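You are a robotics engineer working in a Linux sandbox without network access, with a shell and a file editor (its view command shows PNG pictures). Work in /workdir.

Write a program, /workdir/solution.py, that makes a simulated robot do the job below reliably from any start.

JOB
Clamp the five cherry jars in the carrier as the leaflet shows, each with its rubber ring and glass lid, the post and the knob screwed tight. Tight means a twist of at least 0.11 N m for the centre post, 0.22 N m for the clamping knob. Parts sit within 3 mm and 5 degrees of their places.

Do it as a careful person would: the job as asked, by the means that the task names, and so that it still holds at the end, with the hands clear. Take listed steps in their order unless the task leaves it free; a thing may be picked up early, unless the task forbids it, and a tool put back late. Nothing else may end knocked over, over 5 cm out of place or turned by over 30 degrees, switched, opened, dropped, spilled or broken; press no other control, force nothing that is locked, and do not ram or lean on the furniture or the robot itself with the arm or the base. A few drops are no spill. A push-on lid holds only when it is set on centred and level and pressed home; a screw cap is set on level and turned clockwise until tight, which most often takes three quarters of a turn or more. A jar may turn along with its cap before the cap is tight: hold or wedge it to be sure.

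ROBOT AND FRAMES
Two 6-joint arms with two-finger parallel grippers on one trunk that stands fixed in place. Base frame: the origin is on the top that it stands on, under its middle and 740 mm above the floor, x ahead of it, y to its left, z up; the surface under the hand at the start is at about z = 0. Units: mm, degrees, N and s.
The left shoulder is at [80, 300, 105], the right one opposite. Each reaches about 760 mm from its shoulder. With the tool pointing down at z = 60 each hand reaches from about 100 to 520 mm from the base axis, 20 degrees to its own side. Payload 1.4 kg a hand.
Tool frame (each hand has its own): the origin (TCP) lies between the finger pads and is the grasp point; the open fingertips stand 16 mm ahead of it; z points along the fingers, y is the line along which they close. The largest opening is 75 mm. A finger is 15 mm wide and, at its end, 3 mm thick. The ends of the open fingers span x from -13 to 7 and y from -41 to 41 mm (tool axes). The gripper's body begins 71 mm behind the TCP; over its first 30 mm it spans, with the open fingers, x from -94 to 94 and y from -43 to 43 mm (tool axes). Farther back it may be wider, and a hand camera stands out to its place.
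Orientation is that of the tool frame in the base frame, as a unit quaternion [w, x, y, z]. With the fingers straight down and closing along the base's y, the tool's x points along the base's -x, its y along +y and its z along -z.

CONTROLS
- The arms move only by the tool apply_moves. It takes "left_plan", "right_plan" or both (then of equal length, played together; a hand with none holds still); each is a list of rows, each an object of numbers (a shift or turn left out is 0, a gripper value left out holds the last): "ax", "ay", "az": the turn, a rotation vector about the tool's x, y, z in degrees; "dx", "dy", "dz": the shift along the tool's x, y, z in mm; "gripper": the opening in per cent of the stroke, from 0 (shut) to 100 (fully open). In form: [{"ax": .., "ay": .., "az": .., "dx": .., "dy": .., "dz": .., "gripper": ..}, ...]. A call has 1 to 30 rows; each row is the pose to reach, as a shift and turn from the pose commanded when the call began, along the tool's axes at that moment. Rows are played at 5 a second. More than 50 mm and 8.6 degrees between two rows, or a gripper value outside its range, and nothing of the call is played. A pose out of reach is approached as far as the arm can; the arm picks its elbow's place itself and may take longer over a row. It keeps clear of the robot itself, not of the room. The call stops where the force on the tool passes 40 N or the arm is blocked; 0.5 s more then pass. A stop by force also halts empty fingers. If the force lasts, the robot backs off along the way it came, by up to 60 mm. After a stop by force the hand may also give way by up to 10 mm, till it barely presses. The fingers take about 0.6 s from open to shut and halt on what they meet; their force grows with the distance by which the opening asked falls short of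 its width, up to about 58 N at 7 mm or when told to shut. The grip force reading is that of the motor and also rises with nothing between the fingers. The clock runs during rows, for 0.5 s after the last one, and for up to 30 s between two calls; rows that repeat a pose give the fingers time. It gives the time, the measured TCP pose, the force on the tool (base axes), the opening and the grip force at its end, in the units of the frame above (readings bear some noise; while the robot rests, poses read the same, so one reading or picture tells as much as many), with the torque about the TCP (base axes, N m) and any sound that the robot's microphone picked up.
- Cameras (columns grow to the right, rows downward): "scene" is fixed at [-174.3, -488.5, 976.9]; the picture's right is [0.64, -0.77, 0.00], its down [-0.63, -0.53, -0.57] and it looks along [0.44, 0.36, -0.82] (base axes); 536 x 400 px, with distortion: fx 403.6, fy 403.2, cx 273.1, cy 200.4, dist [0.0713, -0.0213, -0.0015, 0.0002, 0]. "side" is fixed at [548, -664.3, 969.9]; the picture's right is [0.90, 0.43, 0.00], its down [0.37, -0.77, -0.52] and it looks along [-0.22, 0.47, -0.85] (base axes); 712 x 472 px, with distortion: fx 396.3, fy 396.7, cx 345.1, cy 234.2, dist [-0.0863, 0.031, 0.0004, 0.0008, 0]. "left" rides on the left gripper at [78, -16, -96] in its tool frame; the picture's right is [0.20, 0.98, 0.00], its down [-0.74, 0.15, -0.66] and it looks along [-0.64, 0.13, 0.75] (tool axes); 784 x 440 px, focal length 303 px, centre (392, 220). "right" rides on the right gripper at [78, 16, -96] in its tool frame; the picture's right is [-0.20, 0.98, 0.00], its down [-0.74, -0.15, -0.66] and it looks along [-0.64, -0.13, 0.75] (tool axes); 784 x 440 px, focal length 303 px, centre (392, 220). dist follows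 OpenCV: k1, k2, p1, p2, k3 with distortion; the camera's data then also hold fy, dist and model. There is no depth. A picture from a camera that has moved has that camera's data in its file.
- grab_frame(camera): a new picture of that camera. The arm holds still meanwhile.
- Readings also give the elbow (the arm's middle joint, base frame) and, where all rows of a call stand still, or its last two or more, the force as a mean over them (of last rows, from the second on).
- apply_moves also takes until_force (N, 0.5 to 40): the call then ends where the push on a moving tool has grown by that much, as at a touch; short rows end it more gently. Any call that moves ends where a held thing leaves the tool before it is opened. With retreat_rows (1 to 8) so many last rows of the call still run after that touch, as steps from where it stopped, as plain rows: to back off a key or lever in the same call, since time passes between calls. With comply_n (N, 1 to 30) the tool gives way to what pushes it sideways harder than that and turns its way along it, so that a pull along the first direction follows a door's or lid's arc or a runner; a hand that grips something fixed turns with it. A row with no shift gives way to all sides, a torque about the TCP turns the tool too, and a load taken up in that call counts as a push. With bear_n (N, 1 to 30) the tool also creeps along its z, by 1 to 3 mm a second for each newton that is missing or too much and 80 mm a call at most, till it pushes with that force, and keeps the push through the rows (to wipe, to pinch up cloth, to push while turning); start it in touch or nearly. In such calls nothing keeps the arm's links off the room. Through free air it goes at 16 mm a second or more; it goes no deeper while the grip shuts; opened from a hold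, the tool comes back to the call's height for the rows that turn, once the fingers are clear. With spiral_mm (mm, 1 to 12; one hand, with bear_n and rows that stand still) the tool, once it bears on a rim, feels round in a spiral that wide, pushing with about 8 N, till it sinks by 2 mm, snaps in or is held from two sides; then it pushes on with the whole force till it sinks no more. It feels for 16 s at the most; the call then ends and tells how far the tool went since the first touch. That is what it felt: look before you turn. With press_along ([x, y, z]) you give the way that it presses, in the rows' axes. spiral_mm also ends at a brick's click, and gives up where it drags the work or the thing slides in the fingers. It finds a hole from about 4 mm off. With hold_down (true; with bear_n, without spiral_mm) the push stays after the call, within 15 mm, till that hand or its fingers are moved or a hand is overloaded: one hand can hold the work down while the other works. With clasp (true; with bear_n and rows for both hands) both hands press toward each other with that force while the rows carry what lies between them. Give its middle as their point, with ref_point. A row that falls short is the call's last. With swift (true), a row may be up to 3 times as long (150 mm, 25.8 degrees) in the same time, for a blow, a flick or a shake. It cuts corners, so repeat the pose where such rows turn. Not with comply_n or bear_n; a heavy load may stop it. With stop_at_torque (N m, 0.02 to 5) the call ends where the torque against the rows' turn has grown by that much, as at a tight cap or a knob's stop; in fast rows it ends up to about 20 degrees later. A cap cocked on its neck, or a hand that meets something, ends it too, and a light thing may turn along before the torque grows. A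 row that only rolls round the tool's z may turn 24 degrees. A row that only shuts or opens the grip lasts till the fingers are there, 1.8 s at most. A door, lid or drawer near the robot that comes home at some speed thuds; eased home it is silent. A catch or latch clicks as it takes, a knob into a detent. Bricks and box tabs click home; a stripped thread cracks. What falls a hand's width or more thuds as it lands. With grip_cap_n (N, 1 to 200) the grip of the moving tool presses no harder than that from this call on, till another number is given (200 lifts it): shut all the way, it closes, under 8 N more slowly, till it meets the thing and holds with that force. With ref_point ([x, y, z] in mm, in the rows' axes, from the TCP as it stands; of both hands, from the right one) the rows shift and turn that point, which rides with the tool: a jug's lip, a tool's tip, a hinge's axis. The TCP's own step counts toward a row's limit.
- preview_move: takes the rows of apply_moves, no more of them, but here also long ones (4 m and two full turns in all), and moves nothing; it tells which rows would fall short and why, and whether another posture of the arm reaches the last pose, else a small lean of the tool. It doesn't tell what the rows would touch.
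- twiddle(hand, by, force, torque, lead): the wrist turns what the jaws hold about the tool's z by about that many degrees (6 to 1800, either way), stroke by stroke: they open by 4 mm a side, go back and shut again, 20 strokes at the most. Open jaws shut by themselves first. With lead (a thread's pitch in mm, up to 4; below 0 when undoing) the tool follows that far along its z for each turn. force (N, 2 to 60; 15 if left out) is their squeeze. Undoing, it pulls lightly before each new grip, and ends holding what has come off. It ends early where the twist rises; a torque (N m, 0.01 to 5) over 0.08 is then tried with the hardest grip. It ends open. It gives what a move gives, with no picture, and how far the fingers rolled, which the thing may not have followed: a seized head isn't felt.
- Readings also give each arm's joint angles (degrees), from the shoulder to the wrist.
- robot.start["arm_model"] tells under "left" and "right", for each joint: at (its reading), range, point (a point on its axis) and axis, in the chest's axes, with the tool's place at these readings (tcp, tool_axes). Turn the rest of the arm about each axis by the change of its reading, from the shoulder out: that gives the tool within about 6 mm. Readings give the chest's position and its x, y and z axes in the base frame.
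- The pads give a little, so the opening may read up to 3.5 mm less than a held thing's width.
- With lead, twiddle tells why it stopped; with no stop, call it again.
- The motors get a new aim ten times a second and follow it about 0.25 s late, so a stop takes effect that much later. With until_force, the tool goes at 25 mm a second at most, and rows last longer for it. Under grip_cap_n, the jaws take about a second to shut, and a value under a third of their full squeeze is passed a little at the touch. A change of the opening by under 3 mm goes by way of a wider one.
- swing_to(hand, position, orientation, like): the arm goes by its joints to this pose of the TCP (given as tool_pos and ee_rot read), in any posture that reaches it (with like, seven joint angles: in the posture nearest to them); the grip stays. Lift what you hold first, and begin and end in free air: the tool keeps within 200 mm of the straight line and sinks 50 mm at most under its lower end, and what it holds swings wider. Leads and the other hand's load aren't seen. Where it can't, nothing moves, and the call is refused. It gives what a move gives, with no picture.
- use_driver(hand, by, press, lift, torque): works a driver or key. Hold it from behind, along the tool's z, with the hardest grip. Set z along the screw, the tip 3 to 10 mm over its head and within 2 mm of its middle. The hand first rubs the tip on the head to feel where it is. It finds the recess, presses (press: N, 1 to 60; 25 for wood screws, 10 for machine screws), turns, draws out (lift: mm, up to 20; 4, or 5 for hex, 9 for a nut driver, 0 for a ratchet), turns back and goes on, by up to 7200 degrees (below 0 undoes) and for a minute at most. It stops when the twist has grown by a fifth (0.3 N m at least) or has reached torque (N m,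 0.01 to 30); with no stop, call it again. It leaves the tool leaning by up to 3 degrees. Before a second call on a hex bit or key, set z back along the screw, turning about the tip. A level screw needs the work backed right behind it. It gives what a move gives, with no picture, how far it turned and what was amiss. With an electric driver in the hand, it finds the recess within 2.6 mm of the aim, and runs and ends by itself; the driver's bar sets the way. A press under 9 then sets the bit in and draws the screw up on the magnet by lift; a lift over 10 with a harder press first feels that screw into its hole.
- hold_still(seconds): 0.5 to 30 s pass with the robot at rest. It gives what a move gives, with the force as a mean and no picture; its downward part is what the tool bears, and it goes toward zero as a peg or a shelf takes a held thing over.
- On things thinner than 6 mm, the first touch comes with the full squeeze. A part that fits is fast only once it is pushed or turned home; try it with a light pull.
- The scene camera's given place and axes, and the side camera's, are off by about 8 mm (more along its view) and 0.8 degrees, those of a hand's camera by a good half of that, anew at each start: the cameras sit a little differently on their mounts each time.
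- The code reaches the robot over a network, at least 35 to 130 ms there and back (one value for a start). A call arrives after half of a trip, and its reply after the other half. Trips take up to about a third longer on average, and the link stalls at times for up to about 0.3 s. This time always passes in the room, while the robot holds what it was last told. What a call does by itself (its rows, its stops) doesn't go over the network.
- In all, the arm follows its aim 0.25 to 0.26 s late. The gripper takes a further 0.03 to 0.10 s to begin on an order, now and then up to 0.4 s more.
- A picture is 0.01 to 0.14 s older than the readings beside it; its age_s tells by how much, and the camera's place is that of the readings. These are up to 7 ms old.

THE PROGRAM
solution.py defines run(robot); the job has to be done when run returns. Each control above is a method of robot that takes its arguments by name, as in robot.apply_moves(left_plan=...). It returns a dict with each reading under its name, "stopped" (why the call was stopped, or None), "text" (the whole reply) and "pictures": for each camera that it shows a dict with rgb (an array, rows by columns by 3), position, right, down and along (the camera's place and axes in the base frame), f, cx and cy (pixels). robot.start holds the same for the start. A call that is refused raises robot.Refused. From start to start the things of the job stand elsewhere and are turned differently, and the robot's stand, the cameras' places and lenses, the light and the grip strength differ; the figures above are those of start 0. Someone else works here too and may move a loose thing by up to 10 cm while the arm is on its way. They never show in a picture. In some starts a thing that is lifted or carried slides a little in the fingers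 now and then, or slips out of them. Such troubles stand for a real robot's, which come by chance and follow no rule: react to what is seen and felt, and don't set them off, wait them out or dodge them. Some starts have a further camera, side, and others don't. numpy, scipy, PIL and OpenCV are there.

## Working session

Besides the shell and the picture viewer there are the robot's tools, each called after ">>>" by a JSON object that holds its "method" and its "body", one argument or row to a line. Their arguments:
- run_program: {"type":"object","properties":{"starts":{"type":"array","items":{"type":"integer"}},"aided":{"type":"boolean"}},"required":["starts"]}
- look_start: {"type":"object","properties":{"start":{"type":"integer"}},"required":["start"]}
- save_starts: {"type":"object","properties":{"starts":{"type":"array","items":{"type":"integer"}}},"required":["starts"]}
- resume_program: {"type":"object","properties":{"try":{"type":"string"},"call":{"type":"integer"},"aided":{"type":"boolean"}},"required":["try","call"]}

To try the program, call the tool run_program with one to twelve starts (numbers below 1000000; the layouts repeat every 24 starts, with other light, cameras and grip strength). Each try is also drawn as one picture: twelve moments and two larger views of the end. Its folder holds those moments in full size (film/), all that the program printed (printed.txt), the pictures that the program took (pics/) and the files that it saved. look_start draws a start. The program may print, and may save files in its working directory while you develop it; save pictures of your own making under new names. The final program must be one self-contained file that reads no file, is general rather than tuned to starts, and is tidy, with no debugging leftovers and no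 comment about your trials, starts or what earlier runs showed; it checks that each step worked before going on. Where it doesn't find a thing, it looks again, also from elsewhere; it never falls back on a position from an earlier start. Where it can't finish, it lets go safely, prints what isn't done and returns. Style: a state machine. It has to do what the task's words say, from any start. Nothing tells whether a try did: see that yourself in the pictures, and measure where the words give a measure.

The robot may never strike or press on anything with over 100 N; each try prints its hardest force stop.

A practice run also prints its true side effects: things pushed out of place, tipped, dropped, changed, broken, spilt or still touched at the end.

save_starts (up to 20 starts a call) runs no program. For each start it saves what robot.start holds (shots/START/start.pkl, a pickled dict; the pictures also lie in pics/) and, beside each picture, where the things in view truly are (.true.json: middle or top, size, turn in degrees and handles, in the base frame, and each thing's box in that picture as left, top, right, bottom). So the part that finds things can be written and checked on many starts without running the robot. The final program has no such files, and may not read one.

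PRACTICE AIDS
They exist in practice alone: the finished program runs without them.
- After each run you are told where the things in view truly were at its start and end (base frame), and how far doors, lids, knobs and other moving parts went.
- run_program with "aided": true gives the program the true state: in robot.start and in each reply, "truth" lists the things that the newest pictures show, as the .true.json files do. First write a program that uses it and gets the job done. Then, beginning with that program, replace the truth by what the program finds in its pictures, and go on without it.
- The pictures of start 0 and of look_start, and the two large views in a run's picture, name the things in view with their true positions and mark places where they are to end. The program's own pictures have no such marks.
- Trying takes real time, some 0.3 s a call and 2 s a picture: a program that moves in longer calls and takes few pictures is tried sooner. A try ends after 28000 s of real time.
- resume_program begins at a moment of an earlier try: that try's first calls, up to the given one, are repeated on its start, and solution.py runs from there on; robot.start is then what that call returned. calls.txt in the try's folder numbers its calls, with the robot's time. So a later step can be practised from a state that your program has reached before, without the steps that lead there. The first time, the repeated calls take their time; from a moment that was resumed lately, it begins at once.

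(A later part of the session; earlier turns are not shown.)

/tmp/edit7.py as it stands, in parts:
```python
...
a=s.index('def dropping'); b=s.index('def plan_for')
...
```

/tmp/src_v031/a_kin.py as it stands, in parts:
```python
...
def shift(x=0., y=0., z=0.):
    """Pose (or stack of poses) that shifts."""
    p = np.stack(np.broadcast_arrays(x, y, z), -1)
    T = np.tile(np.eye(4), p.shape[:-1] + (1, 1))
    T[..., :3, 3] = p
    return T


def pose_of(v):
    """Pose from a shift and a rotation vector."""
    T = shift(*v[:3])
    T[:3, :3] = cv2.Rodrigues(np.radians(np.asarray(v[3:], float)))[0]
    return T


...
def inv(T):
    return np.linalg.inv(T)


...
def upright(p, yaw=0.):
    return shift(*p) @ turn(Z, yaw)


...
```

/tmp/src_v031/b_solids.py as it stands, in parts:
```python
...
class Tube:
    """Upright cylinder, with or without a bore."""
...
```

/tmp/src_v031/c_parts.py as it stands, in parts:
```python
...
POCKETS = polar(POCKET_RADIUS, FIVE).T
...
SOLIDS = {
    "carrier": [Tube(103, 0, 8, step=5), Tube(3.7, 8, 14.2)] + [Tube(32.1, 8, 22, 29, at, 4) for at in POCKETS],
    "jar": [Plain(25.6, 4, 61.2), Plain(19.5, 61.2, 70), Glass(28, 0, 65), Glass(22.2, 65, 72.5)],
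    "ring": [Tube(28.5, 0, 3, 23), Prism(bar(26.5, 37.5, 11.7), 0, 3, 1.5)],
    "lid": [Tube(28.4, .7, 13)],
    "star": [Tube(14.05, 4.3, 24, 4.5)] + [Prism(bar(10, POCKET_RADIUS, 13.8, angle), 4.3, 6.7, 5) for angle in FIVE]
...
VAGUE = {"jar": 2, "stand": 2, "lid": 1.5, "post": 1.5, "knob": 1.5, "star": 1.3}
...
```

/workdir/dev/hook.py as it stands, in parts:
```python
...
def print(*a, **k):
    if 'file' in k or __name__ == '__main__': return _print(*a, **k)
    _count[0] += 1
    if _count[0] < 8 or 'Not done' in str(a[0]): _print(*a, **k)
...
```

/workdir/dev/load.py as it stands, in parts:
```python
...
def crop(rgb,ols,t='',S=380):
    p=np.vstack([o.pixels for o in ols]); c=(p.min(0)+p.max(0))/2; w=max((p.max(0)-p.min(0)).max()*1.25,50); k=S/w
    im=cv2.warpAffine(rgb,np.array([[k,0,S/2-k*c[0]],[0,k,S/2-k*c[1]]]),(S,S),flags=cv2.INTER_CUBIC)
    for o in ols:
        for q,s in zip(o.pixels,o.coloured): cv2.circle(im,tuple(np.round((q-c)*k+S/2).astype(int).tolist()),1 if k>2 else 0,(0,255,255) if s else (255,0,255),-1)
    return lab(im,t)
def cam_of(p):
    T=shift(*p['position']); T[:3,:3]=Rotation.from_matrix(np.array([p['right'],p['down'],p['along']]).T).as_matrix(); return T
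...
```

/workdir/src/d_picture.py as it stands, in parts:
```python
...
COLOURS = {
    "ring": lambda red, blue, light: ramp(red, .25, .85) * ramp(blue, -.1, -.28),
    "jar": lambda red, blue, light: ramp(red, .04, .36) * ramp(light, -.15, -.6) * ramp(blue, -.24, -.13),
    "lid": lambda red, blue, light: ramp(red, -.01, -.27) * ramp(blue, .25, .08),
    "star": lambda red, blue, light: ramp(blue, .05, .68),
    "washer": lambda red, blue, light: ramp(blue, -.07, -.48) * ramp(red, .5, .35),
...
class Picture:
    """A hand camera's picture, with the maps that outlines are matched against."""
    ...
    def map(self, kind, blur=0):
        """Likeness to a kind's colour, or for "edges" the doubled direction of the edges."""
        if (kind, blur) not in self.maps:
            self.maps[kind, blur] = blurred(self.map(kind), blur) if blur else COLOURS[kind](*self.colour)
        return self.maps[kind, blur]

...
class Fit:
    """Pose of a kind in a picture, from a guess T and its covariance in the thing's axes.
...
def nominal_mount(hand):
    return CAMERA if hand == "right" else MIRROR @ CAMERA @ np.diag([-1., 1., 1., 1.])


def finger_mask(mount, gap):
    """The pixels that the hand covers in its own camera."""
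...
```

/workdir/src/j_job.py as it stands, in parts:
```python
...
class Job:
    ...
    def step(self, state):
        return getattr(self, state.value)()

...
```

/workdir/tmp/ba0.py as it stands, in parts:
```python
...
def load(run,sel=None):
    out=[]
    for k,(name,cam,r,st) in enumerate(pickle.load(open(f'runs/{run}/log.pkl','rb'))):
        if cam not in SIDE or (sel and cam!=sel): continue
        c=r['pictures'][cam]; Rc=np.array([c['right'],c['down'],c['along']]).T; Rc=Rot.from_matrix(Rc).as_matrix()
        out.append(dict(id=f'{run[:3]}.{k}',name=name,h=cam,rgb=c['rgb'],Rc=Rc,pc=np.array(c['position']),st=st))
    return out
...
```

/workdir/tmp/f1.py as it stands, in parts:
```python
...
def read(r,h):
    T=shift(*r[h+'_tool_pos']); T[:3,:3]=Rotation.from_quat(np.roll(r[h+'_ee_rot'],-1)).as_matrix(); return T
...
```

```bash
cd /workdir && cat > tmp/endfit.py <<'E'
exec(open('dev/load.py').read())
batch=sys.argv[1]
CAR=json.loads(sys.argv[2])
SOLIDS['lids']=[Tube(28.4,76.2,88.5,0,at,3) for at in POCKETS]; COLOURS['lids']=COLOURS['lid']; VAGUE['lids']=1.5
ims=[]
for r in sorted(glob.glob(f'runs/{batch}_start*')):
    s=r.split('start')[1]
    if s not in CAR: continue
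    x,y,yaw=CAR[s]; C=upright([x,y,0],yaw+90)
    ps=sorted((p for p in glob.glob(r+'/pics/*.png') if 'left' in p or 'right' in p),key=lambda p:int(p.split('/')[-1].split('_')[0]))
    out=[]
    for p in ps[-2:]:
        rgb=cv2.imread(p)[...,::-1].copy(); cam=cam_of(json.load(open(p[:-4]+'.json'))); hand='left' if 'left' in p else 'right'
        pic=Picture(rgb); pic.hidden=finger_mask(nominal_mount(hand),44)
        T=inv(cam)@C@shift(z=88.6)
        cov=np.diag(np.square([10,10,6,4,4,5]))
        fits=[Fit(pic,'star',T,cov,[('knob',T@shift(z=34))],seed) for seed in range(8)]
        f=max(fits,key=lambda f:f.score); S=T@pose_of(f.step)
        f=Fit(pic,'star',S,np.diag(np.square([1,1,1,1,1,1])),[('knob',S@shift(z=34))]); S=S@pose_of(f.step)
        L=S@shift(z=-88.6)
        g=max([Fit(pic,'lids',L,np.diag(np.square([2,2,2,.3,.3,6])),[('star',S),('knob',S@shift(z=34))],seed) for seed in range(5)],key=lambda f:f.score)
        K=S@shift(z=122.4-88.6)
        k=max([Fit(pic,'knob',K,np.diag(np.square([.5,.5,4,.3,.3,.01])),[],seed) for seed in range(4)],key=lambda f:f.score)
        W=S@shift(z=112.4-88.6)
        w=Fit(pic,'washer',W,np.diag(np.square([.5,.5,2,.3,.3,.01])),[('knob',K@pose_of(k.step))])
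        out.append(f"star-vs-lids {-g.step[[0,1,2,5]].round(1)} ({f.edge:.2f},{g.edge:.2f}) knob dz {k.step[2]:.1f} ({k.edge:.2f})")
    print(s,' | '.join(out))
    ims.append(crop(rgb,[f.outline,g.outline,k.outline],s,400))
while len(ims)%4: ims.append(ims[0]*0)
cv2.imwrite('tmp/a.png',np.vstack([np.hstack(ims[i:i+4]) for i in range(0,len(ims),4)])[...,::-1])
E
timeout 500 python tmp/endfit.py 034 '{"300":[207,-68,-100],"301":[258,-276,-96],"302":[277,-303,178],"303":[325,-49,-91],"304":[325,50,-90],"305":[325,50,-90],"306":[174,-127,-95],"307":[325,150,-90],"308":[258,135,-171],"309":[297,53,-91],"310":[242,30,79],"311":[321,-42,-89]}'
```

```text
300 star-vs-lids [ 0.1  1.9 -0.5  0.6] (0.74,0.70) knob dz -1.3 (0.78) | star-vs-lids [-0.4  1.4 -0.1 -0.2] (0.70,0.67) knob dz -0.5 (0.61)
301 star-vs-lids [1.5 1.  0.9 0.2] (0.69,0.80) knob dz -1.1 (0.85) | star-vs-lids [ 0.5 -0.   3.1  0.5] (0.75,0.80) knob dz -1.7 (0.82)
302 star-vs-lids [1.  0.  2.2 0.3] (0.70,0.74) knob dz -1.3 (0.78) | star-vs-lids [0.1 0.7 1.4 0.8] (0.73,0.76) knob dz -0.9 (0.80)
303 star-vs-lids [-1.7  2.   2.6  0.5] (0.72,0.81) knob dz 0.3 (0.73) | star-vs-lids [-0.9  0.1  2.6  0.3] (0.71,0.76) knob dz -1.0 (0.61)
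304 star-vs-lids [-1.   0.2  2.3  0.1] (0.69,0.70) knob dz 0.4 (0.66) | star-vs-lids [-1.1 -0.2  3.8 -0.4] (0.71,0.70) knob dz -0.5 (0.74)
305 star-vs-lids [-0.4  0.9  2.2 -0.7] (0.62,0.81) knob dz 0.2 (0.72) | star-vs-lids [-1.6 -0.4  2.9 -0.5] (0.63,0.80) knob dz -0.8 (0.69)
306 star-vs-lids [ 0.6 -0.7  2.9  0.4] (0.68,0.79) knob dz -0.9 (0.81) | star-vs-lids [ 1.1  0.3  0.6 -0.1] (0.72,0.70) knob dz -0.1 (0.68)
307 star-vs-lids [-1.   2.1  2.5  0.4] (0.70,0.78) knob dz 0.0 (0.88) | star-vs-lids [ 0.8 -0.3  2.3  0. ] (0.74,0.80) knob dz -1.5 (0.81)
308 star-vs-lids [-2.  -1.2  2.8 -0.2] (0.71,0.80) knob dz -0.5 (0.78) | star-vs-lids [-0.7  0.4  0.9 -0.7] (0.75,0.79) knob dz -1.4 (0.78)
309 star-vs-lids [-0.5 -0.3  1.6 -0.7] (0.69,0.67) knob dz 0.1 (0.70) | star-vs-lids [-0.4 -0.3  1.6 -0.7] (0.62,0.67) knob dz -0.1 (0.71)
310 star-vs-lids [-0.  -2.1  3.2  0.4] (0.71,0.78) knob dz -1.1 (0.75) | star-vs-lids [-0.8 -1.   2.1  0.9] (0.73,0.80) knob dz -2.1 (0.89)
311 star-vs-lids [-2.2  0.5  2.5  0.5] (0.66,0.65) knob dz -0.0 (0.67) | star-vs-lids [-1.8 -0.9  2.   0.6] (0.69,0.78) knob dz -0.8 (0.74)
```

View /workdir/tmp/a.png

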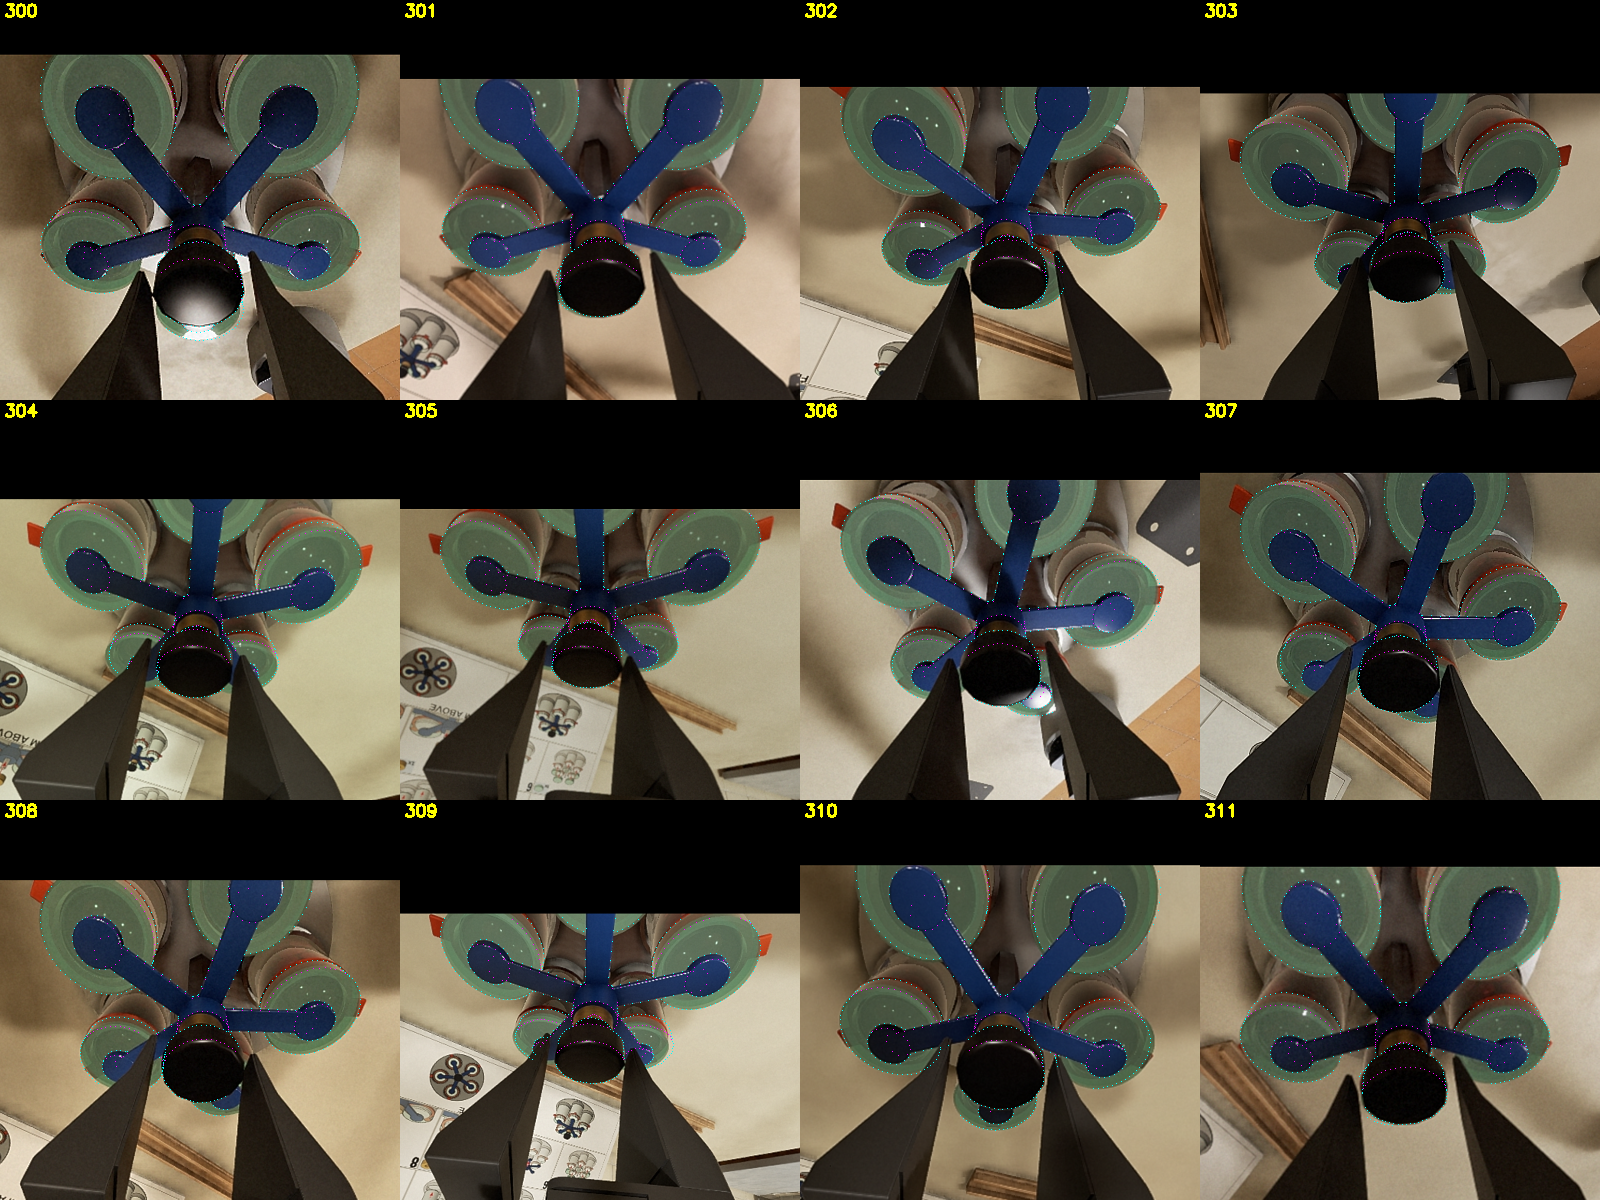

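```bash
cd /workdir && grep -vE "^[0-9]+ [0-9.]+ s (apply_moves|grab_frame)$" runs/034_start310/calls.txt | head; ls runs/034_start310/pics | grep png | sed -n 18,110p | tr '\n' ' '; cat dev/show.py; cat src/h_body.py
```

```text
042_right.png 044_right.png 046_right.png 050_right.png 052_right.png 057_right.png 059_right.png 062_right.png 064_right.png 066_right.png 070_right.png 073_right.png 075_right.png 077_right.png 081_right.png 084_right.png 088_left.png 090_left.png 097_left.png 105_left.png 112_left.png 120_left.png 127_left.png 134_left.png 141_left.png 148_left.png 154_left.png 158_left.png 160_left.png 162_left.png 164_left.png 168_left.png 170_left.png 172_left.png 174_left.png 182_left.png 186_left.png 189_left.png 191_left.png 193_left.png 195_left.png 198_left.png 203_left.png 205_left.png 207_left.png 215_left.png 219_left.png 221_left.png 224_left.png 226_left.png 228_left.png 231_left.png 233_left.png 235_left.png 238_left.png 241_left.png 242_left.png 244_left.png 246_left.png 252_left.png 257_left.png 259_left.png 261_left.png 264_left.png 269_left.png 270_left.png 272_left.png 274_left.png 276_left.png 279_left.png 283_left.png 285_left.png 287_left.png 294_left.png 298_left.png 301_left.png 303_left.png 305_left.png 307_left.png 310_left.png 312_left.png 314_left.png 316_left.png 323_left.png 327_left.png 329_left.png 331_left.png 333_left.png 335_left.png 338_left.png 341_left.png 343_left.png 345_left.png exec(open('dev/load.py').read())
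def replay(f,scale=1,box=(0,0,784,440),do=True,raw=False):
    sc,h,s,tag=undump(f)[:4]; s=unpack(s); arm=sc.arms[h]; pic=sc.picture_of(arm,s)
    if do: sc.follow(arm,pic)
    x0,y0,x1,y1=box; im=cv2.resize(s,None,fx=scale,fy=scale,interpolation=cv2.INTER_CUBIC)
    view=inv(arm.pose@arm.mount)
    for t in sc.things*(not raw):
        T=view@t.pose
        if T[2,3]<-50 or norm(T[:3,3])>500: continue
        o=Outline(pic,t.kind,T,[(u.kind,view@u.pose) for u in sc.things if u is not t and norm(u.at-t.at)<150])
        if len(o.points): draw(im,o,scale,(0,255,255) if t.seen else (255,0,255))
    return lab(im[int(y0*scale):int(y1*scale),int(x0*scale):int(x1*scale)],f'{f[-8:-4]} {tag}')
if __name__=='__main__':
    run=glob.glob(f'runs/{sys.argv[1]}*')[0]; fs=sorted(glob.glob(run+'/look*.pkl'))
    a=sys.argv[2]; raw='r' in a; a=a.strip('r')
    if '-' in a: lo,hi=map(int,a.split('-')); fs=[f for f in fs if lo<=int(f[-8:-4])<=hi]
    elif a!='all': fs=[f for f in fs if int(f[-8:-4]) in map(int,a.split(','))]
    scale=float(sys.argv[3]) if len(sys.argv)>3 else 1; box=eval(sys.argv[4]) if len(sys.argv)>4 else (150,0,650,400)
    sheet([replay(f,scale,box,raw=raw) for f in fs],max(int(1620/((box[2]-box[0])*scale)),1),'tmp/a.png'); print([f[-8:-4] for f in fs])


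# ---------------------------------------------------------------- moving

ROW_KEYS = ("dx", "dy", "dz", "ax", "ay", "az")
SHORT = "the arm falls short of a pose"


class Trouble(Exception):
    """A step did not go as planned."""


def paced(hand, qs, steps):
    """Rows along a run of postures, each at most its step (mm) long, with a gentle start and end."""
    if not np.isfinite(qs).all():
        raise Trouble("a pose is out of reach")
    poses = forward(hand, qs)
    moves = vector_of(inv(poses[:-1]) @ poses[1:])
    steps = np.broadcast_to(steps, len(qs))
    lengths = np.maximum(norm(moves[:, :3]), 5.6 * norm(moves[:, 3:])) / np.minimum(steps[:-1], steps[1:])
    along = np.r_[0, np.cumsum(lengths + 1e-6)]
    weights = np.ones(int(along[-1]) + 3)
    weights[[0, -2, -1]] = .5, .5, 0
    stops = np.cumsum(weights) / weights.sum() * along[-1]
    return np.stack([np.interp(stops, along, joint) for joint in qs.T], 1)


class Body:
    """The robot's controls, in terms of where the tools truly are."""

    def __init__(self, robot, scene):
        self.robot, self.scene = robot, scene
        self.take(robot.start)

    def take(self, reply):
        self.reply = reply
        for hand, arm in self.scene.arms.items():
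            read = shift(*reply[hand + "_tool_pos"])
            read[:3, :3] = Rotation.from_quat(np.roll(reply[hand + "_ee_rot"], -1)).as_matrix()
            arm.moved_to(inverse(hand, read))
            arm.gap, arm.bears = reply[hand + "_finger_gap"], reply[hand + "_force"][2]
        return reply

    def attempt(self, arm, qs, gap=None, **options):
        """Play one row for each posture and return why that was stopped, if it was.

        The rows count from the measured pose, which takes out any lasting lag of the soft joints.
        """
        aim = forward(arm.hand, arm.q)
        for start in range(0, len(qs), 30):
            poses = forward(arm.hand, qs[start:start + 30])
            rows = [dict(zip(ROW_KEYS, map(float, step))) for step in vector_of(inv(aim) @ poses)]
            if gap is not None:
                rows = [dict(row, gripper=min(100 * gap / OPEN, 100.)) for row in rows]
            try:
                reply = self.take(self.robot.apply_moves(**{arm.hand + "_plan": rows}, **options))
            except self.robot.Refused as refusal:
                raise Trouble(f"a move was refused: {refusal}")
            if reply["stopped"]:
                return reply["stopped"]
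            aim = poses[-1]
            if "out of reach" in reply["text"] and norm(difference(forward(arm.hand, arm.q), aim)[:3]) > 4:
                return SHORT
        return None

    def play(self, arm, qs, gap=None):
        """Play rows that should go through; where the arm cannot follow, remember the place and come back."""
        way = np.vstack([arm.q, qs])
        stopped = self.attempt(arm, qs, gap)
        if stopped == SHORT:
            arm.bar()
            behind = way[:max(effort(way, arm.q).argmin(), 1)]
            self.attempt(arm, paced(arm.hand, np.vstack([arm.q, behind[::-1]]), 20))
        if stopped:
            raise Trouble(stopped)

    def glide(self, arm, pose, step=15.):
        """Move the tool in a straight line."""
        start = arm.pose
        way = difference(pose, start)
        qs = arm.joints_for(np.array([nudged(start, part * way) for part in np.linspace(0, 1, 9)]))
        self.play(arm, paced(arm.hand, qs, step))

    def settle(self, arm, pose, within, tries=2):
        """Correct the tool's place while the readings put it more than so many mm off."""
        for _ in range(tries):
            if norm(difference(pose, arm.pose)[:3]) > within:
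                self.glide(arm, pose)

    def sweep(self, arm, goal):
        """Go straight to a posture, high above the table."""
        self.play(arm, paced(arm.hand, np.linspace(arm.q, goal, 20), 44))

    def travel(self, arm, goal, short=0., gap=None):
        """Go to a posture by a clear way, or stop so far short of it."""
        room = Room(self.scene, arm, *{arm.gap, gap or arm.gap})
        qs = room.route(arm.q, goal) if np.isfinite(goal).all() else None
        if qs is None:
            raise Trouble("there is no clear way")
        if short:
            left = norm(forward(arm.hand, qs)[:, :3, 3] - forward(arm.hand, goal)[:3, 3]) + effort(qs, goal) / 4
            qs = qs[:max(np.argmax(left < 1.25 * short), 1)]
        if len(qs) > 1:
            self.play(arm, paced(arm.hand, qs, np.clip(room.clearance(qs), 10, 30 if arm.held else 42)), gap)

    def rise(self, arm, height):
        """Go up as far as may be, leaning within the plane of the fingers where the joints need that."""
        leans = turn(Y, np.array([0.] if arm.held else [0, 7, -7, 14, -14, 22, -22]))
        ends = (shift(z=height * np.array([1, .75, .5, .25]))[:, None] @ arm.pose @ leans).reshape(-1, 4, 4)
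        qs, room = arm.joints_for(ends), Room(self.scene, arm)
        fine = (joint_room(qs) > 1) & (room.clearance(qs) > min(room.clearance(arm.q)[0] - 3, 3))
        fine = fine if fine.any() else joint_room(qs) > 0
        if fine.any():
            self.glide(arm, ends[fine.argmax()], 9)

    def grip(self, arm, gap, force=200.):
        self.attempt(arm, np.tile(arm.q, (2, 1)), gap, grip_cap_n=force)

    def shoot(self, arm):
        return self.robot.grab_frame(camera=arm.hand)["pictures"][arm.hand]["rgb"]
```

```bash
cd /workdir && cat > tmp/sheet.py <<'E'
import sys,glob,cv2,numpy as np
r=glob.glob(f'runs/{sys.argv[1]}')[0]; lo,hi=map(int,sys.argv[2].split('-')); n=int(sys.argv[3]) if len(sys.argv)>3 else 4
ps=[p for p in sorted(glob.glob(r+'/pics/*.png')) if lo<=int(p.split('/')[-1].split('_')[0])<=hi]
ims=[]
for p in ps:
    im=cv2.imread(p)[0:400,92:692]; k=1600/n/600; im=cv2.resize(im,None,fx=k,fy=k,interpolation=cv2.INTER_AREA)
    cv2.putText(im,p.split('/')[-1],(5,18),0,.55,(0,255,255),2); ims.append(im)
while len(ims)%n: ims.append(ims[0]*0)
cv2.imwrite('tmp/a.png',np.vstack([np.hstack(ims[i:i+n]) for i in range(0,len(ims),n)]))
E
timeout 100 python tmp/sheet.py 034_start310 219-287 5
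```

```text
(no output)
```

View /workdir/tmp/a.png

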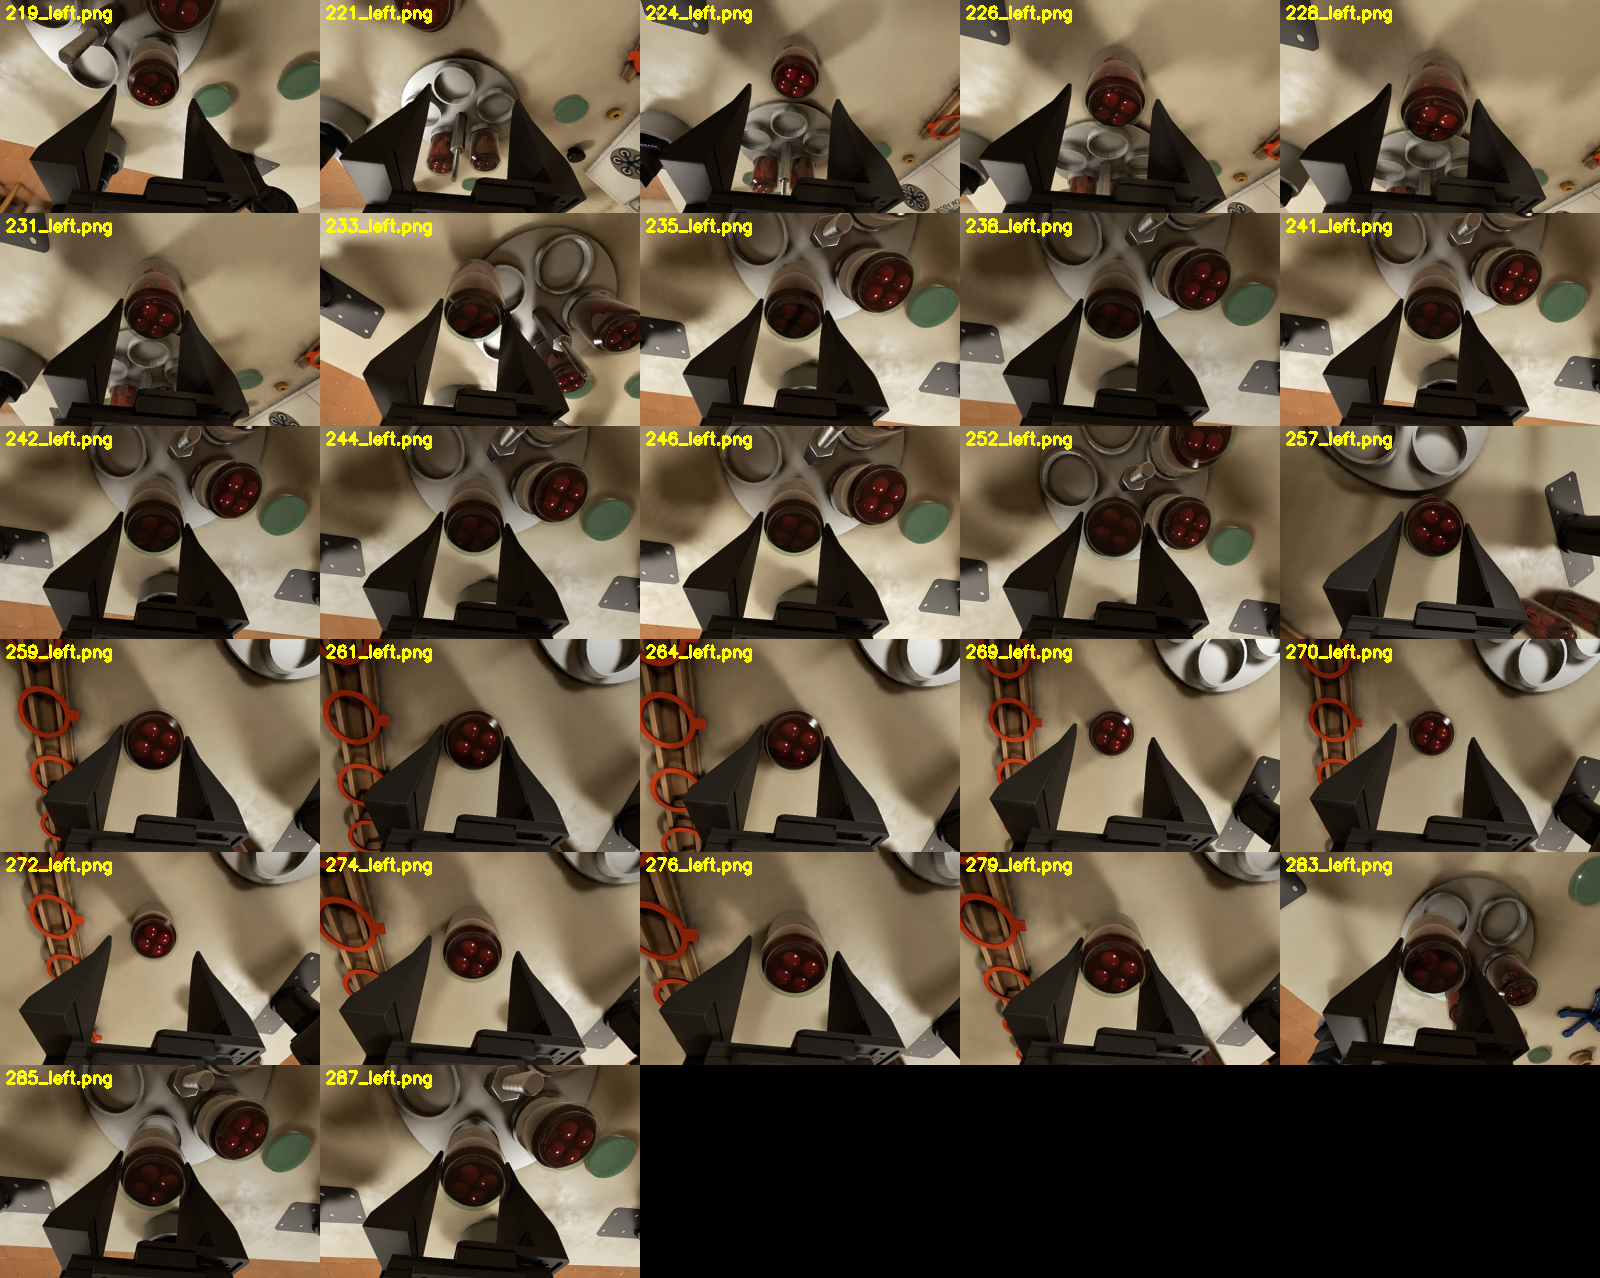

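```bash
cd /workdir && grep -E "STRAYED-(jar|lid|post|star|washer|knob|ring).*inhand" runs/03[123]_*/trace.txt | sed -E 's/runs.03._start//; s/.trace.txt: */ /; s/rel\[.*yaw -?[0-9]+ [a-zA-Z]* ?inhand/inhand/' | cut -c1-120 | head -120
```

```text
198 67 LOOK seen STRAYED-post inhand[-2.2 -0.1 0.2 -2.8 -2.6 -3.1]
200 59 LOOK seen STRAYED-post inhand[-0.7 -0.1 -2.6 3.5 -2.1 -7.5]
204 247 LOOK seen STRAYED-jar inhand[2.6 0.0 2.8 0.0 -1.2 0.5]
204 499 LOOK seen STRAYED-lid inhand[0.2 -0.0 2.7 0.5 -0.4 -0.2]
205 57 LOOK seen STRAYED-post inhand[-2.4 -0.5 2.7 -0.3 2.7 0.5]
205 90 LOOK seen STRAYED-post inhand[-0.7 -0.3 2.2 -1.2 7.6 -0.2]
206 66 LOOK seen STRAYED-post inhand[1.1 -0.2 1.2 -1.3 -1.3 -1.2]
206 628 LOOK seen STRAYED-lid inhand[0.0 -0.1 5.1 0.1 -1.6 0.2]
206 790 LOOK seen STRAYED-knob inhand[-0.9 -0.0 -0.2 0.6 -0.3 -0.1]
206 799 LOOK seen STRAYED-knob inhand[-1.0 -0.1 0.2 0.8 -2.7 -0.1]
207 698 LOOK seen STRAYED-washer inhand[4.0 0.0 -1.2 -0.1 -3.5 0.1]
209 68 LOOK seen STRAYED-post inhand[0.2 0.1 2.6 0.4 -0.6 -6.4]
209 162 LOOK seen STRAYED-jar inhand[-0.1 0.2 3.9 0.0 -3.1 0.1]
209 278 LOOK seen STRAYED-jar inhand[14.1 0.0 9.3 0.2 -1.3 -0.3]
209 675 LOOK seen STRAYED-washer inhand[-0.9 0.2 0.4 0.8 0.2 0.2]
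210 513 LOOK seen STRAYED-lid inhand[0.1 -0.1 5.4 -0.6 -0.2 0.4]
211 56 LOOK seen STRAYED-post inhand[0.8 0.3 -4.1 -2.8 -0.4 7.0]
211 95 LOOK seen STRAYED-post inhand[2.2 0.4 -4.9 -3.2 -2.5 9.2]
211 108 LOOK seen STRAYED-post inhand[1.7 0.3 -4.1 -3.4 -3.6 9.5]
211 485 LOOK seen STRAYED-lid inhand[-1.6 0.1 0.5 0.1 -1.5 -0.1]
216 325 LOOK seen STRAYED-jar inhand[1.6 -0.1 0.6 0.1 -1.4 0.1]
216 457 LOOK seen STRAYED-ring inhand[1.5 1.6 0.2 3.8 -4.6 -1.8]
216 615 LOOK seen STRAYED-lid inhand[-0.3 -0.2 0.9 0.7 0.0 -0.1]
217 57 LOOK seen STRAYED-post inhand[0.6 0.4 5.0 2.6 -3.5 -1.1]
217 59 LOOK seen STRAYED-post inhand[-1.9 0.3 10.6 2.2 -2.1 -2.4]
217 73 LOOK seen STRAYED-post inhand[-3.7 0.3 12.9 1.5 -5.9 -2.0]
217 79 LOOK seen STRAYED-post inhand[-5.3 0.0 15.2 1.8 -7.3 -2.5]
217 515 LOOK seen STRAYED-lid inhand[-0.8 0.0 6.8 -0.1 -0.7 0.0]
218 56 LOOK seen STRAYED-post inhand[1.4 0.4 -3.9 0.6 -3.6 -0.5]
218 66 LOOK seen STRAYED-post inhand[2.2 0.4 -2.0 0.1 -12.5 0.2]
218 489 LOOK seen STRAYED-lid inhand[-3.5 -0.5 2.0 -0.1 1.7 0.0]
218 497 LOOK seen STRAYED-lid inhand[-0.1 -0.1 1.0 0.5 -5.3 -0.1]
218 644 LOOK seen STRAYED-washer inhand[0.4 0.3 -1.9 0.8 -5.9 0.4]
219 590 LOOK seen STRAYED-lid inhand[-0.2 -0.2 4.2 0.7 -7.0 -0.1]
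219 598 LOOK seen STRAYED-lid inhand[1.5 -0.1 1.8 0.3 -8.9 -0.2]
220 314 LOOK seen STRAYED-ring inhand[2.0 2.0 0.9 5.1 -4.7 -1.8]
223 168 LOOK seen STRAYED-jar inhand[0.7 -0.1 2.6 -0.3 -1.8 0.1]
223 327 LOOK seen STRAYED-jar inhand[0.9 0.0 3.7 -0.1 0.1 -0.2]
223 355 LOOK seen STRAYED-jar inhand[0.2 -0.0 2.8 -0.1 -2.8 -0.5]
223 505 LOOK seen STRAYED-lid inhand[2.1 0.0 6.9 -0.0 -0.3 0.2]
223 559 LOOK seen STRAYED-lid inhand[0.1 -0.1 7.4 -0.0 -1.4 0.1]
223 657 LOOK seen STRAYED-star inhand[2.7 -0.0 4.5 0.1 1.0 0.6]
222 60 LOOK seen STRAYED-post inhand[-4.8 -0.4 0.9 -4.5 -1.8 -4.7]
222 350 LOOK seen STRAYED-ring inhand[3.1 -0.3 0.7 0.3 -4.5 5.4]
222 401 LOOK seen STRAYED-ring inhand[2.0 0.6 3.1 1.3 -7.6 -4.2]
224 57 LOOK seen STRAYED-post inhand[0.9 0.6 -3.1 -2.2 -0.1 6.6]
224 59 LOOK seen STRAYED-post inhand[0.5 0.3 -0.3 -2.7 2.3 8.2]
224 276 LOOK seen STRAYED-jar inhand[0.9 0.3 0.7 0.3 1.3 -0.1]
224 429 LOOK seen STRAYED-ring inhand[-0.1 0.6 2.2 0.5 3.2 -0.2]
226 234 LOOK seen STRAYED-jar inhand[1.5 -0.0 -1.3 0.0 -0.6 0.0]
226 632 LOOK seen STRAYED-lid inhand[0.9 -0.1 1.2 -0.2 -2.7 0.2]
226 660 LOOK seen STRAYED-star inhand[1.5 0.1 6.4 0.1 0.5 0.5]
227 507 LOOK seen STRAYED-lid inhand[-4.8 -0.4 2.0 -0.2 1.2 0.2]
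227 613 LOOK seen STRAYED-washer inhand[0.8 0.1 -0.7 0.4 -4.0 -0.3]
228 171 LOOK seen STRAYED-jar inhand[1.2 0.1 2.7 0.0 -0.8 0.1]
228 330 LOOK seen STRAYED-ring inhand[1.7 1.7 0.3 4.1 -4.0 -2.1]
228 428 LOOK seen STRAYED-lid inhand[-3.1 -0.6 1.6 -0.5 1.7 -0.2]
228 481 LOOK seen STRAYED-lid inhand[0.6 -0.1 2.8 -0.2 -1.2 -0.0]
229 275 LOOK seen STRAYED-jar inhand[-0.4 -0.1 3.7 0.1 -2.8 -0.2]
229 648 LOOK seen STRAYED-star inhand[1.3 -0.1 4.1 -0.1 0.2 -0.1]
231 296 LOOK seen STRAYED-jar inhand[0.4 -0.1 1.5 0.0 -2.3 -0.0]
231 543 LOOK seen STRAYED-lid inhand[-3.0 -0.3 1.8 0.3 2.2 -0.1]
231 654 LOOK seen STRAYED-washer inhand[5.1 -0.0 0.1 -0.0 -4.2 -0.0]
232 595 LOOK seen STRAYED-washer inhand[-0.2 -0.2 -0.6 -0.6 2.7 -0.0]
233 61 LOOK seen STRAYED-post inhand[-0.3 -0.2 3.0 -0.0 1.8 -3.4]
233 151 LOOK seen STRAYED-jar inhand[1.5 -0.2 2.3 -1.3 -11.5 -0.0]
233 205 LOOK seen STRAYED-jar inhand[-2.4 -0.1 14.1 -1.0 -13.9 -0.0]
233 207 LOOK seen STRAYED-jar inhand[-3.9 0.2 21.3 -1.2 -10.0 -0.0]
233 212 LOOK seen STRAYED-carrier STRAYED-jar inhand[-3.7 0.2 25.8 -1.7 0.3 0.1]
233 572 LOOK seen STRAYED-lid inhand[-2.0 0.1 2.6 -0.7 -2.5 0.1]
233 639 LOOK seen STRAYED-lid inhand[-1.7 -0.1 3.6 -0.3 0.5 0.3]
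241 674 LOOK seen STRAYED-washer inhand[1.1 -0.3 -1.9 -1.0 2.8 -0.0]
```

```bash
cd /workdir && cat dev/hook.py; timeout 200 python dev/show.py 033_start233 146,149,151,153,155,159,166,205,212 1.3 "(200,0,600,330)"
```

```text
# ================= DEV HOOKS =================
import pickle, time, os, io, traceback, gzip
np.set_printoptions(precision=1, suppress=True, linewidth=170)
class _P(pickle.Pickler):
    def persistent_id(s, o):
        if isinstance(o, type) and o.__name__ in ('Scene','Belief','Arm','Thing','Body','Job','Plan','Place','Grip','State','Stroke','Shot') : return o.__name__
        if isinstance(o, Counted): return 'ROBOT'
class _U(pickle.Unpickler):
    def persistent_load(s, n): return globals().get(n)
def dump(o, f):
    with open(f, 'wb') as h: _P(h).dump(o)
def undump(f): return _U(open(f, 'rb')).load()
Thing.placed = Thing.strayed = Thing.fallen = False; Job.twisted = []; Job.shots = []; Thing.tumbles = 0; Arm.bears = 0.; Arm.barred = np.zeros((0, 6))
JOB = None; VERBOSE = 1
def fmt(v, d=1): return '[' + ' '.join(f'{x:.{d}f}' for x in np.ravel(v)) + ']'
def rel():
    j = JOB
    if j is None or j.arm is None or j.thing is None or j.thing not in j.scene.things: return ''
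    if j.statename in ('approach', 'grasp') and j.arm.held is None: return 'hand' + fmt(difference(j.arm.pose, j.taking()))
    if j.statename in ('straddle', 'tighten', 'twist'):
        if j.stroke is None: return ''
        c = j.thing.parent; d = inv(upright(j.thing.at)) @ j.arm.pose @ inv(j.stroke.grasp)
        return f'hand{fmt(d[:3, 3])} yaw {yaw_of(d):.0f} z {j.thing.local[2, 3]:.1f} carrier{fmt([*c.at[:2], yaw_of(c.pose)])}'
    if j.place is None or j.statename == 'search': return ''
    T = inv(j.place.pose) @ j.thing.pose
    return 'rel' + fmt(T[:3, 3]) + f' tilt {tilt_of(T):.1f} yaw {yaw_of(T):.0f}'
class Counted:
    def __init__(s, r, n=0): s.r = r; s.n = n; s.start = r.start; s.Refused = r.Refused; s.last = r.start; s.log = []; s.truth = r.start.get('truth'); s.kw = None
    def __getattr__(s, k):
        f = getattr(s.r, k)
        def g(**kw):
            out = f(**kw); s.n += 1
            if k != 'grab_frame': s.last = out; s.kw = kw
            s.truth = out.get('truth') or s.truth
            s.log.append((s.n, k, kw, {a: b for a, b in out.items() if a != 'pictures'}))
            return out
        return g
def _wrap_epoch(name):
    f = getattr(Thing, name)
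    def g(s, *a, **k):
        s.epoch = getattr(s, 'epoch', 0) + 1; s.uid = getattr(s, 'uid', None) or time.time_ns()
        return f(s, *a, **k)
    setattr(Thing, name, g)
_wrap_epoch('put'); _wrap_epoch('loosen')
def note(*a):
    with open('trace.txt', 'a') as f: print(*a, file=f)
_take = Body.take
def take(s, r):
    out = _take(s, r)
    if JOB is not None and JOB.arm is not None and getattr(s.robot, 'kw', None):
        h = JOB.arm.hand; kw = s.robot.kw; s.robot.kw = None
        more = ' | '.join(l for l in r['text'].split('\n') if not l.startswith(('left_', 'right_', 'chest', 'time', 'stopped', 'left joints', 'right joints', 'truth')))
        note(' ', s.robot.n, f"{len(kw.get(h + '_plan', []))}r", rel(), 'F' + fmt(r[h + '_force'], 0), f"Tz {r[h + '_ft_torque'][2]:.2f} gap {r[h + '_finger_gap']:.1f}/{r[h + '_gripper_force']:.0f}",
             *[k for k in kw if k not in (h + '_plan', 'grip_cap_n')], ('STOP ' + r['stopped'][:110]) if r['stopped'] else '', more[:200])
    return out
Body.take = take
_picture_of = Scene.picture_of
def picture_of(s, arm, shot):
    if JOB is not None and s.leaflet is not None:
        small = cv2.imencode('.png', shot, [cv2.IMWRITE_PNG_COMPRESSION, 1])[1]
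        dump((s, arm.hand, small, JOB.statename + ' ' + (JOB.thing.kind if JOB.thing else '')), f'look{JOB.body.robot.n:04d}.pkl')
    return _picture_of(s, arm, shot)
Scene.picture_of = picture_of
_look = Job.look
def look(s, *a, **k):
    out = _look(s, *a, **k)
    t = s.thing
    note(' ', s.body.robot.n, 'LOOK', 'seen' if t is not None and t.seen else 'UNSEEN', *['STRAYED-' + u.kind for u in s.scene.things if u.strayed], rel(), ''.join(u.kind[0].upper() if u.placed else u.kind[0] for u in s.scene.things if u.seen), 'inhand' + fmt(vector_of(t.local @ s.grasp_pose)) if t is not None and t is s.arm.held else '')
    return out
Job.look = look
_step = Job.step
STOP = lambda job, state: job.body.robot.n > getattr(job, 'n0', 0) + 1250
def step(s, state):
    global JOB
    JOB = s; s.statename = state.value; n = s.body.robot.n
    if state.value != 'survey':
        dump((s, n, state.value), f'ck{n:04d}_{state.value}.pkl')
        if STOP(s, state): note('STOPPED AT', n, state.value); return None
    t = s.thing
    more = ''
    if state.value in ('tighten', 'twist'): more = f"{s.arm.hand} pitch {np.degrees(np.arccos(-s.stroke.grasp[2, 2])):.0f} {s.stroke.first:.0f}..{s.stroke.last:.0f}"
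    if state.value == 'approach':
        g = s.grasp_pose; more = f"{s.arm.hand} at {fmt(t.at, 0)} pitch {np.degrees(np.arccos(-g[2, 2])):.0f} -> {'TUMBLE' if s.place is None else ('SPOT' if s.place.holder is None else '') + fmt(s.place.pose[:3, 3], 0)}{' FALLEN tilt %.0f' % tilt_of(t.pose) if t.fallen else ''}"
    note(n, state.value.upper(), t.kind if t and state.value != 'choose' else '', more, f"t={s.body.reply['time']:.0f} cpu={time.process_time():.0f}")
    try:
        out = _step(s, state)
        if state.value == 'check' and s.place.holder is not None: note('OFFSET', t.seen, fmt(offset_of(t, s.place)), truth_of(t.kind if t.kind != 'jar' else 'cherry'))
        if state.value == 'twist': note('OFFSET twist', round(yaw_of(s.twisted[-1].local)), round(yaw_of(s.twisted[-1].pose)), truth_of('ring'))
        return out
    except Trouble as e: note('TROUBLE', e); raise
    except Exception: note('TROUBLE EXC', traceback.format_exc()); raise
Job.step = step
def truth_of(kind):
    return ' '.join(f"{fmt(t['centre'], 0)}y{t['yaw']:.0f}t{t['tilt']:.0f}" for t in JOB.body.robot.truth or [] if kind in t['name'] and norm(np.array(t['centre'][:2]) - JOB.thing.at[:2]) < 30)
def launch(robot, ck=None, state=None, prepare=None):
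    if ck is None: job, state = Job(Counted(robot)), State.SURVEY
    else:
        job, n, name = undump('/workdir/runs/' + ck); job.body.robot = Counted(robot, n); job.body.take(robot.start); state = State(state or name)
    job.n0 = job.body.robot.n
    if prepare: prepare(job)
    try: job.run(state)
    except Exception: note(traceback.format_exc()); print(traceback.format_exc()[-600:])
    finally: pickle.dump(job.body.robot.log, open('log.pkl', 'wb'))
_print = print; _count = [0]
def print(*a, **k):
    if 'file' in k or __name__ == '__main__': return _print(*a, **k)
    _count[0] += 1
    if _count[0] < 8 or 'Not done' in str(a[0]): _print(*a, **k)
def run(robot): launch(robot)
_locate0 = locate
def locate(scene, thing, shots):
    ok = _locate0(scene, thing, shots)
    note('LOCATE', thing.kind, len(shots), ok, fmt(thing.at, 0), f'tilt {tilt_of(thing.pose):.0f}', 'fallen' if thing.fallen else 'flat')
    return ok
['0146', '0149', '0151', '0153', '0155', '0159', '0166', '0205', '0212']
```

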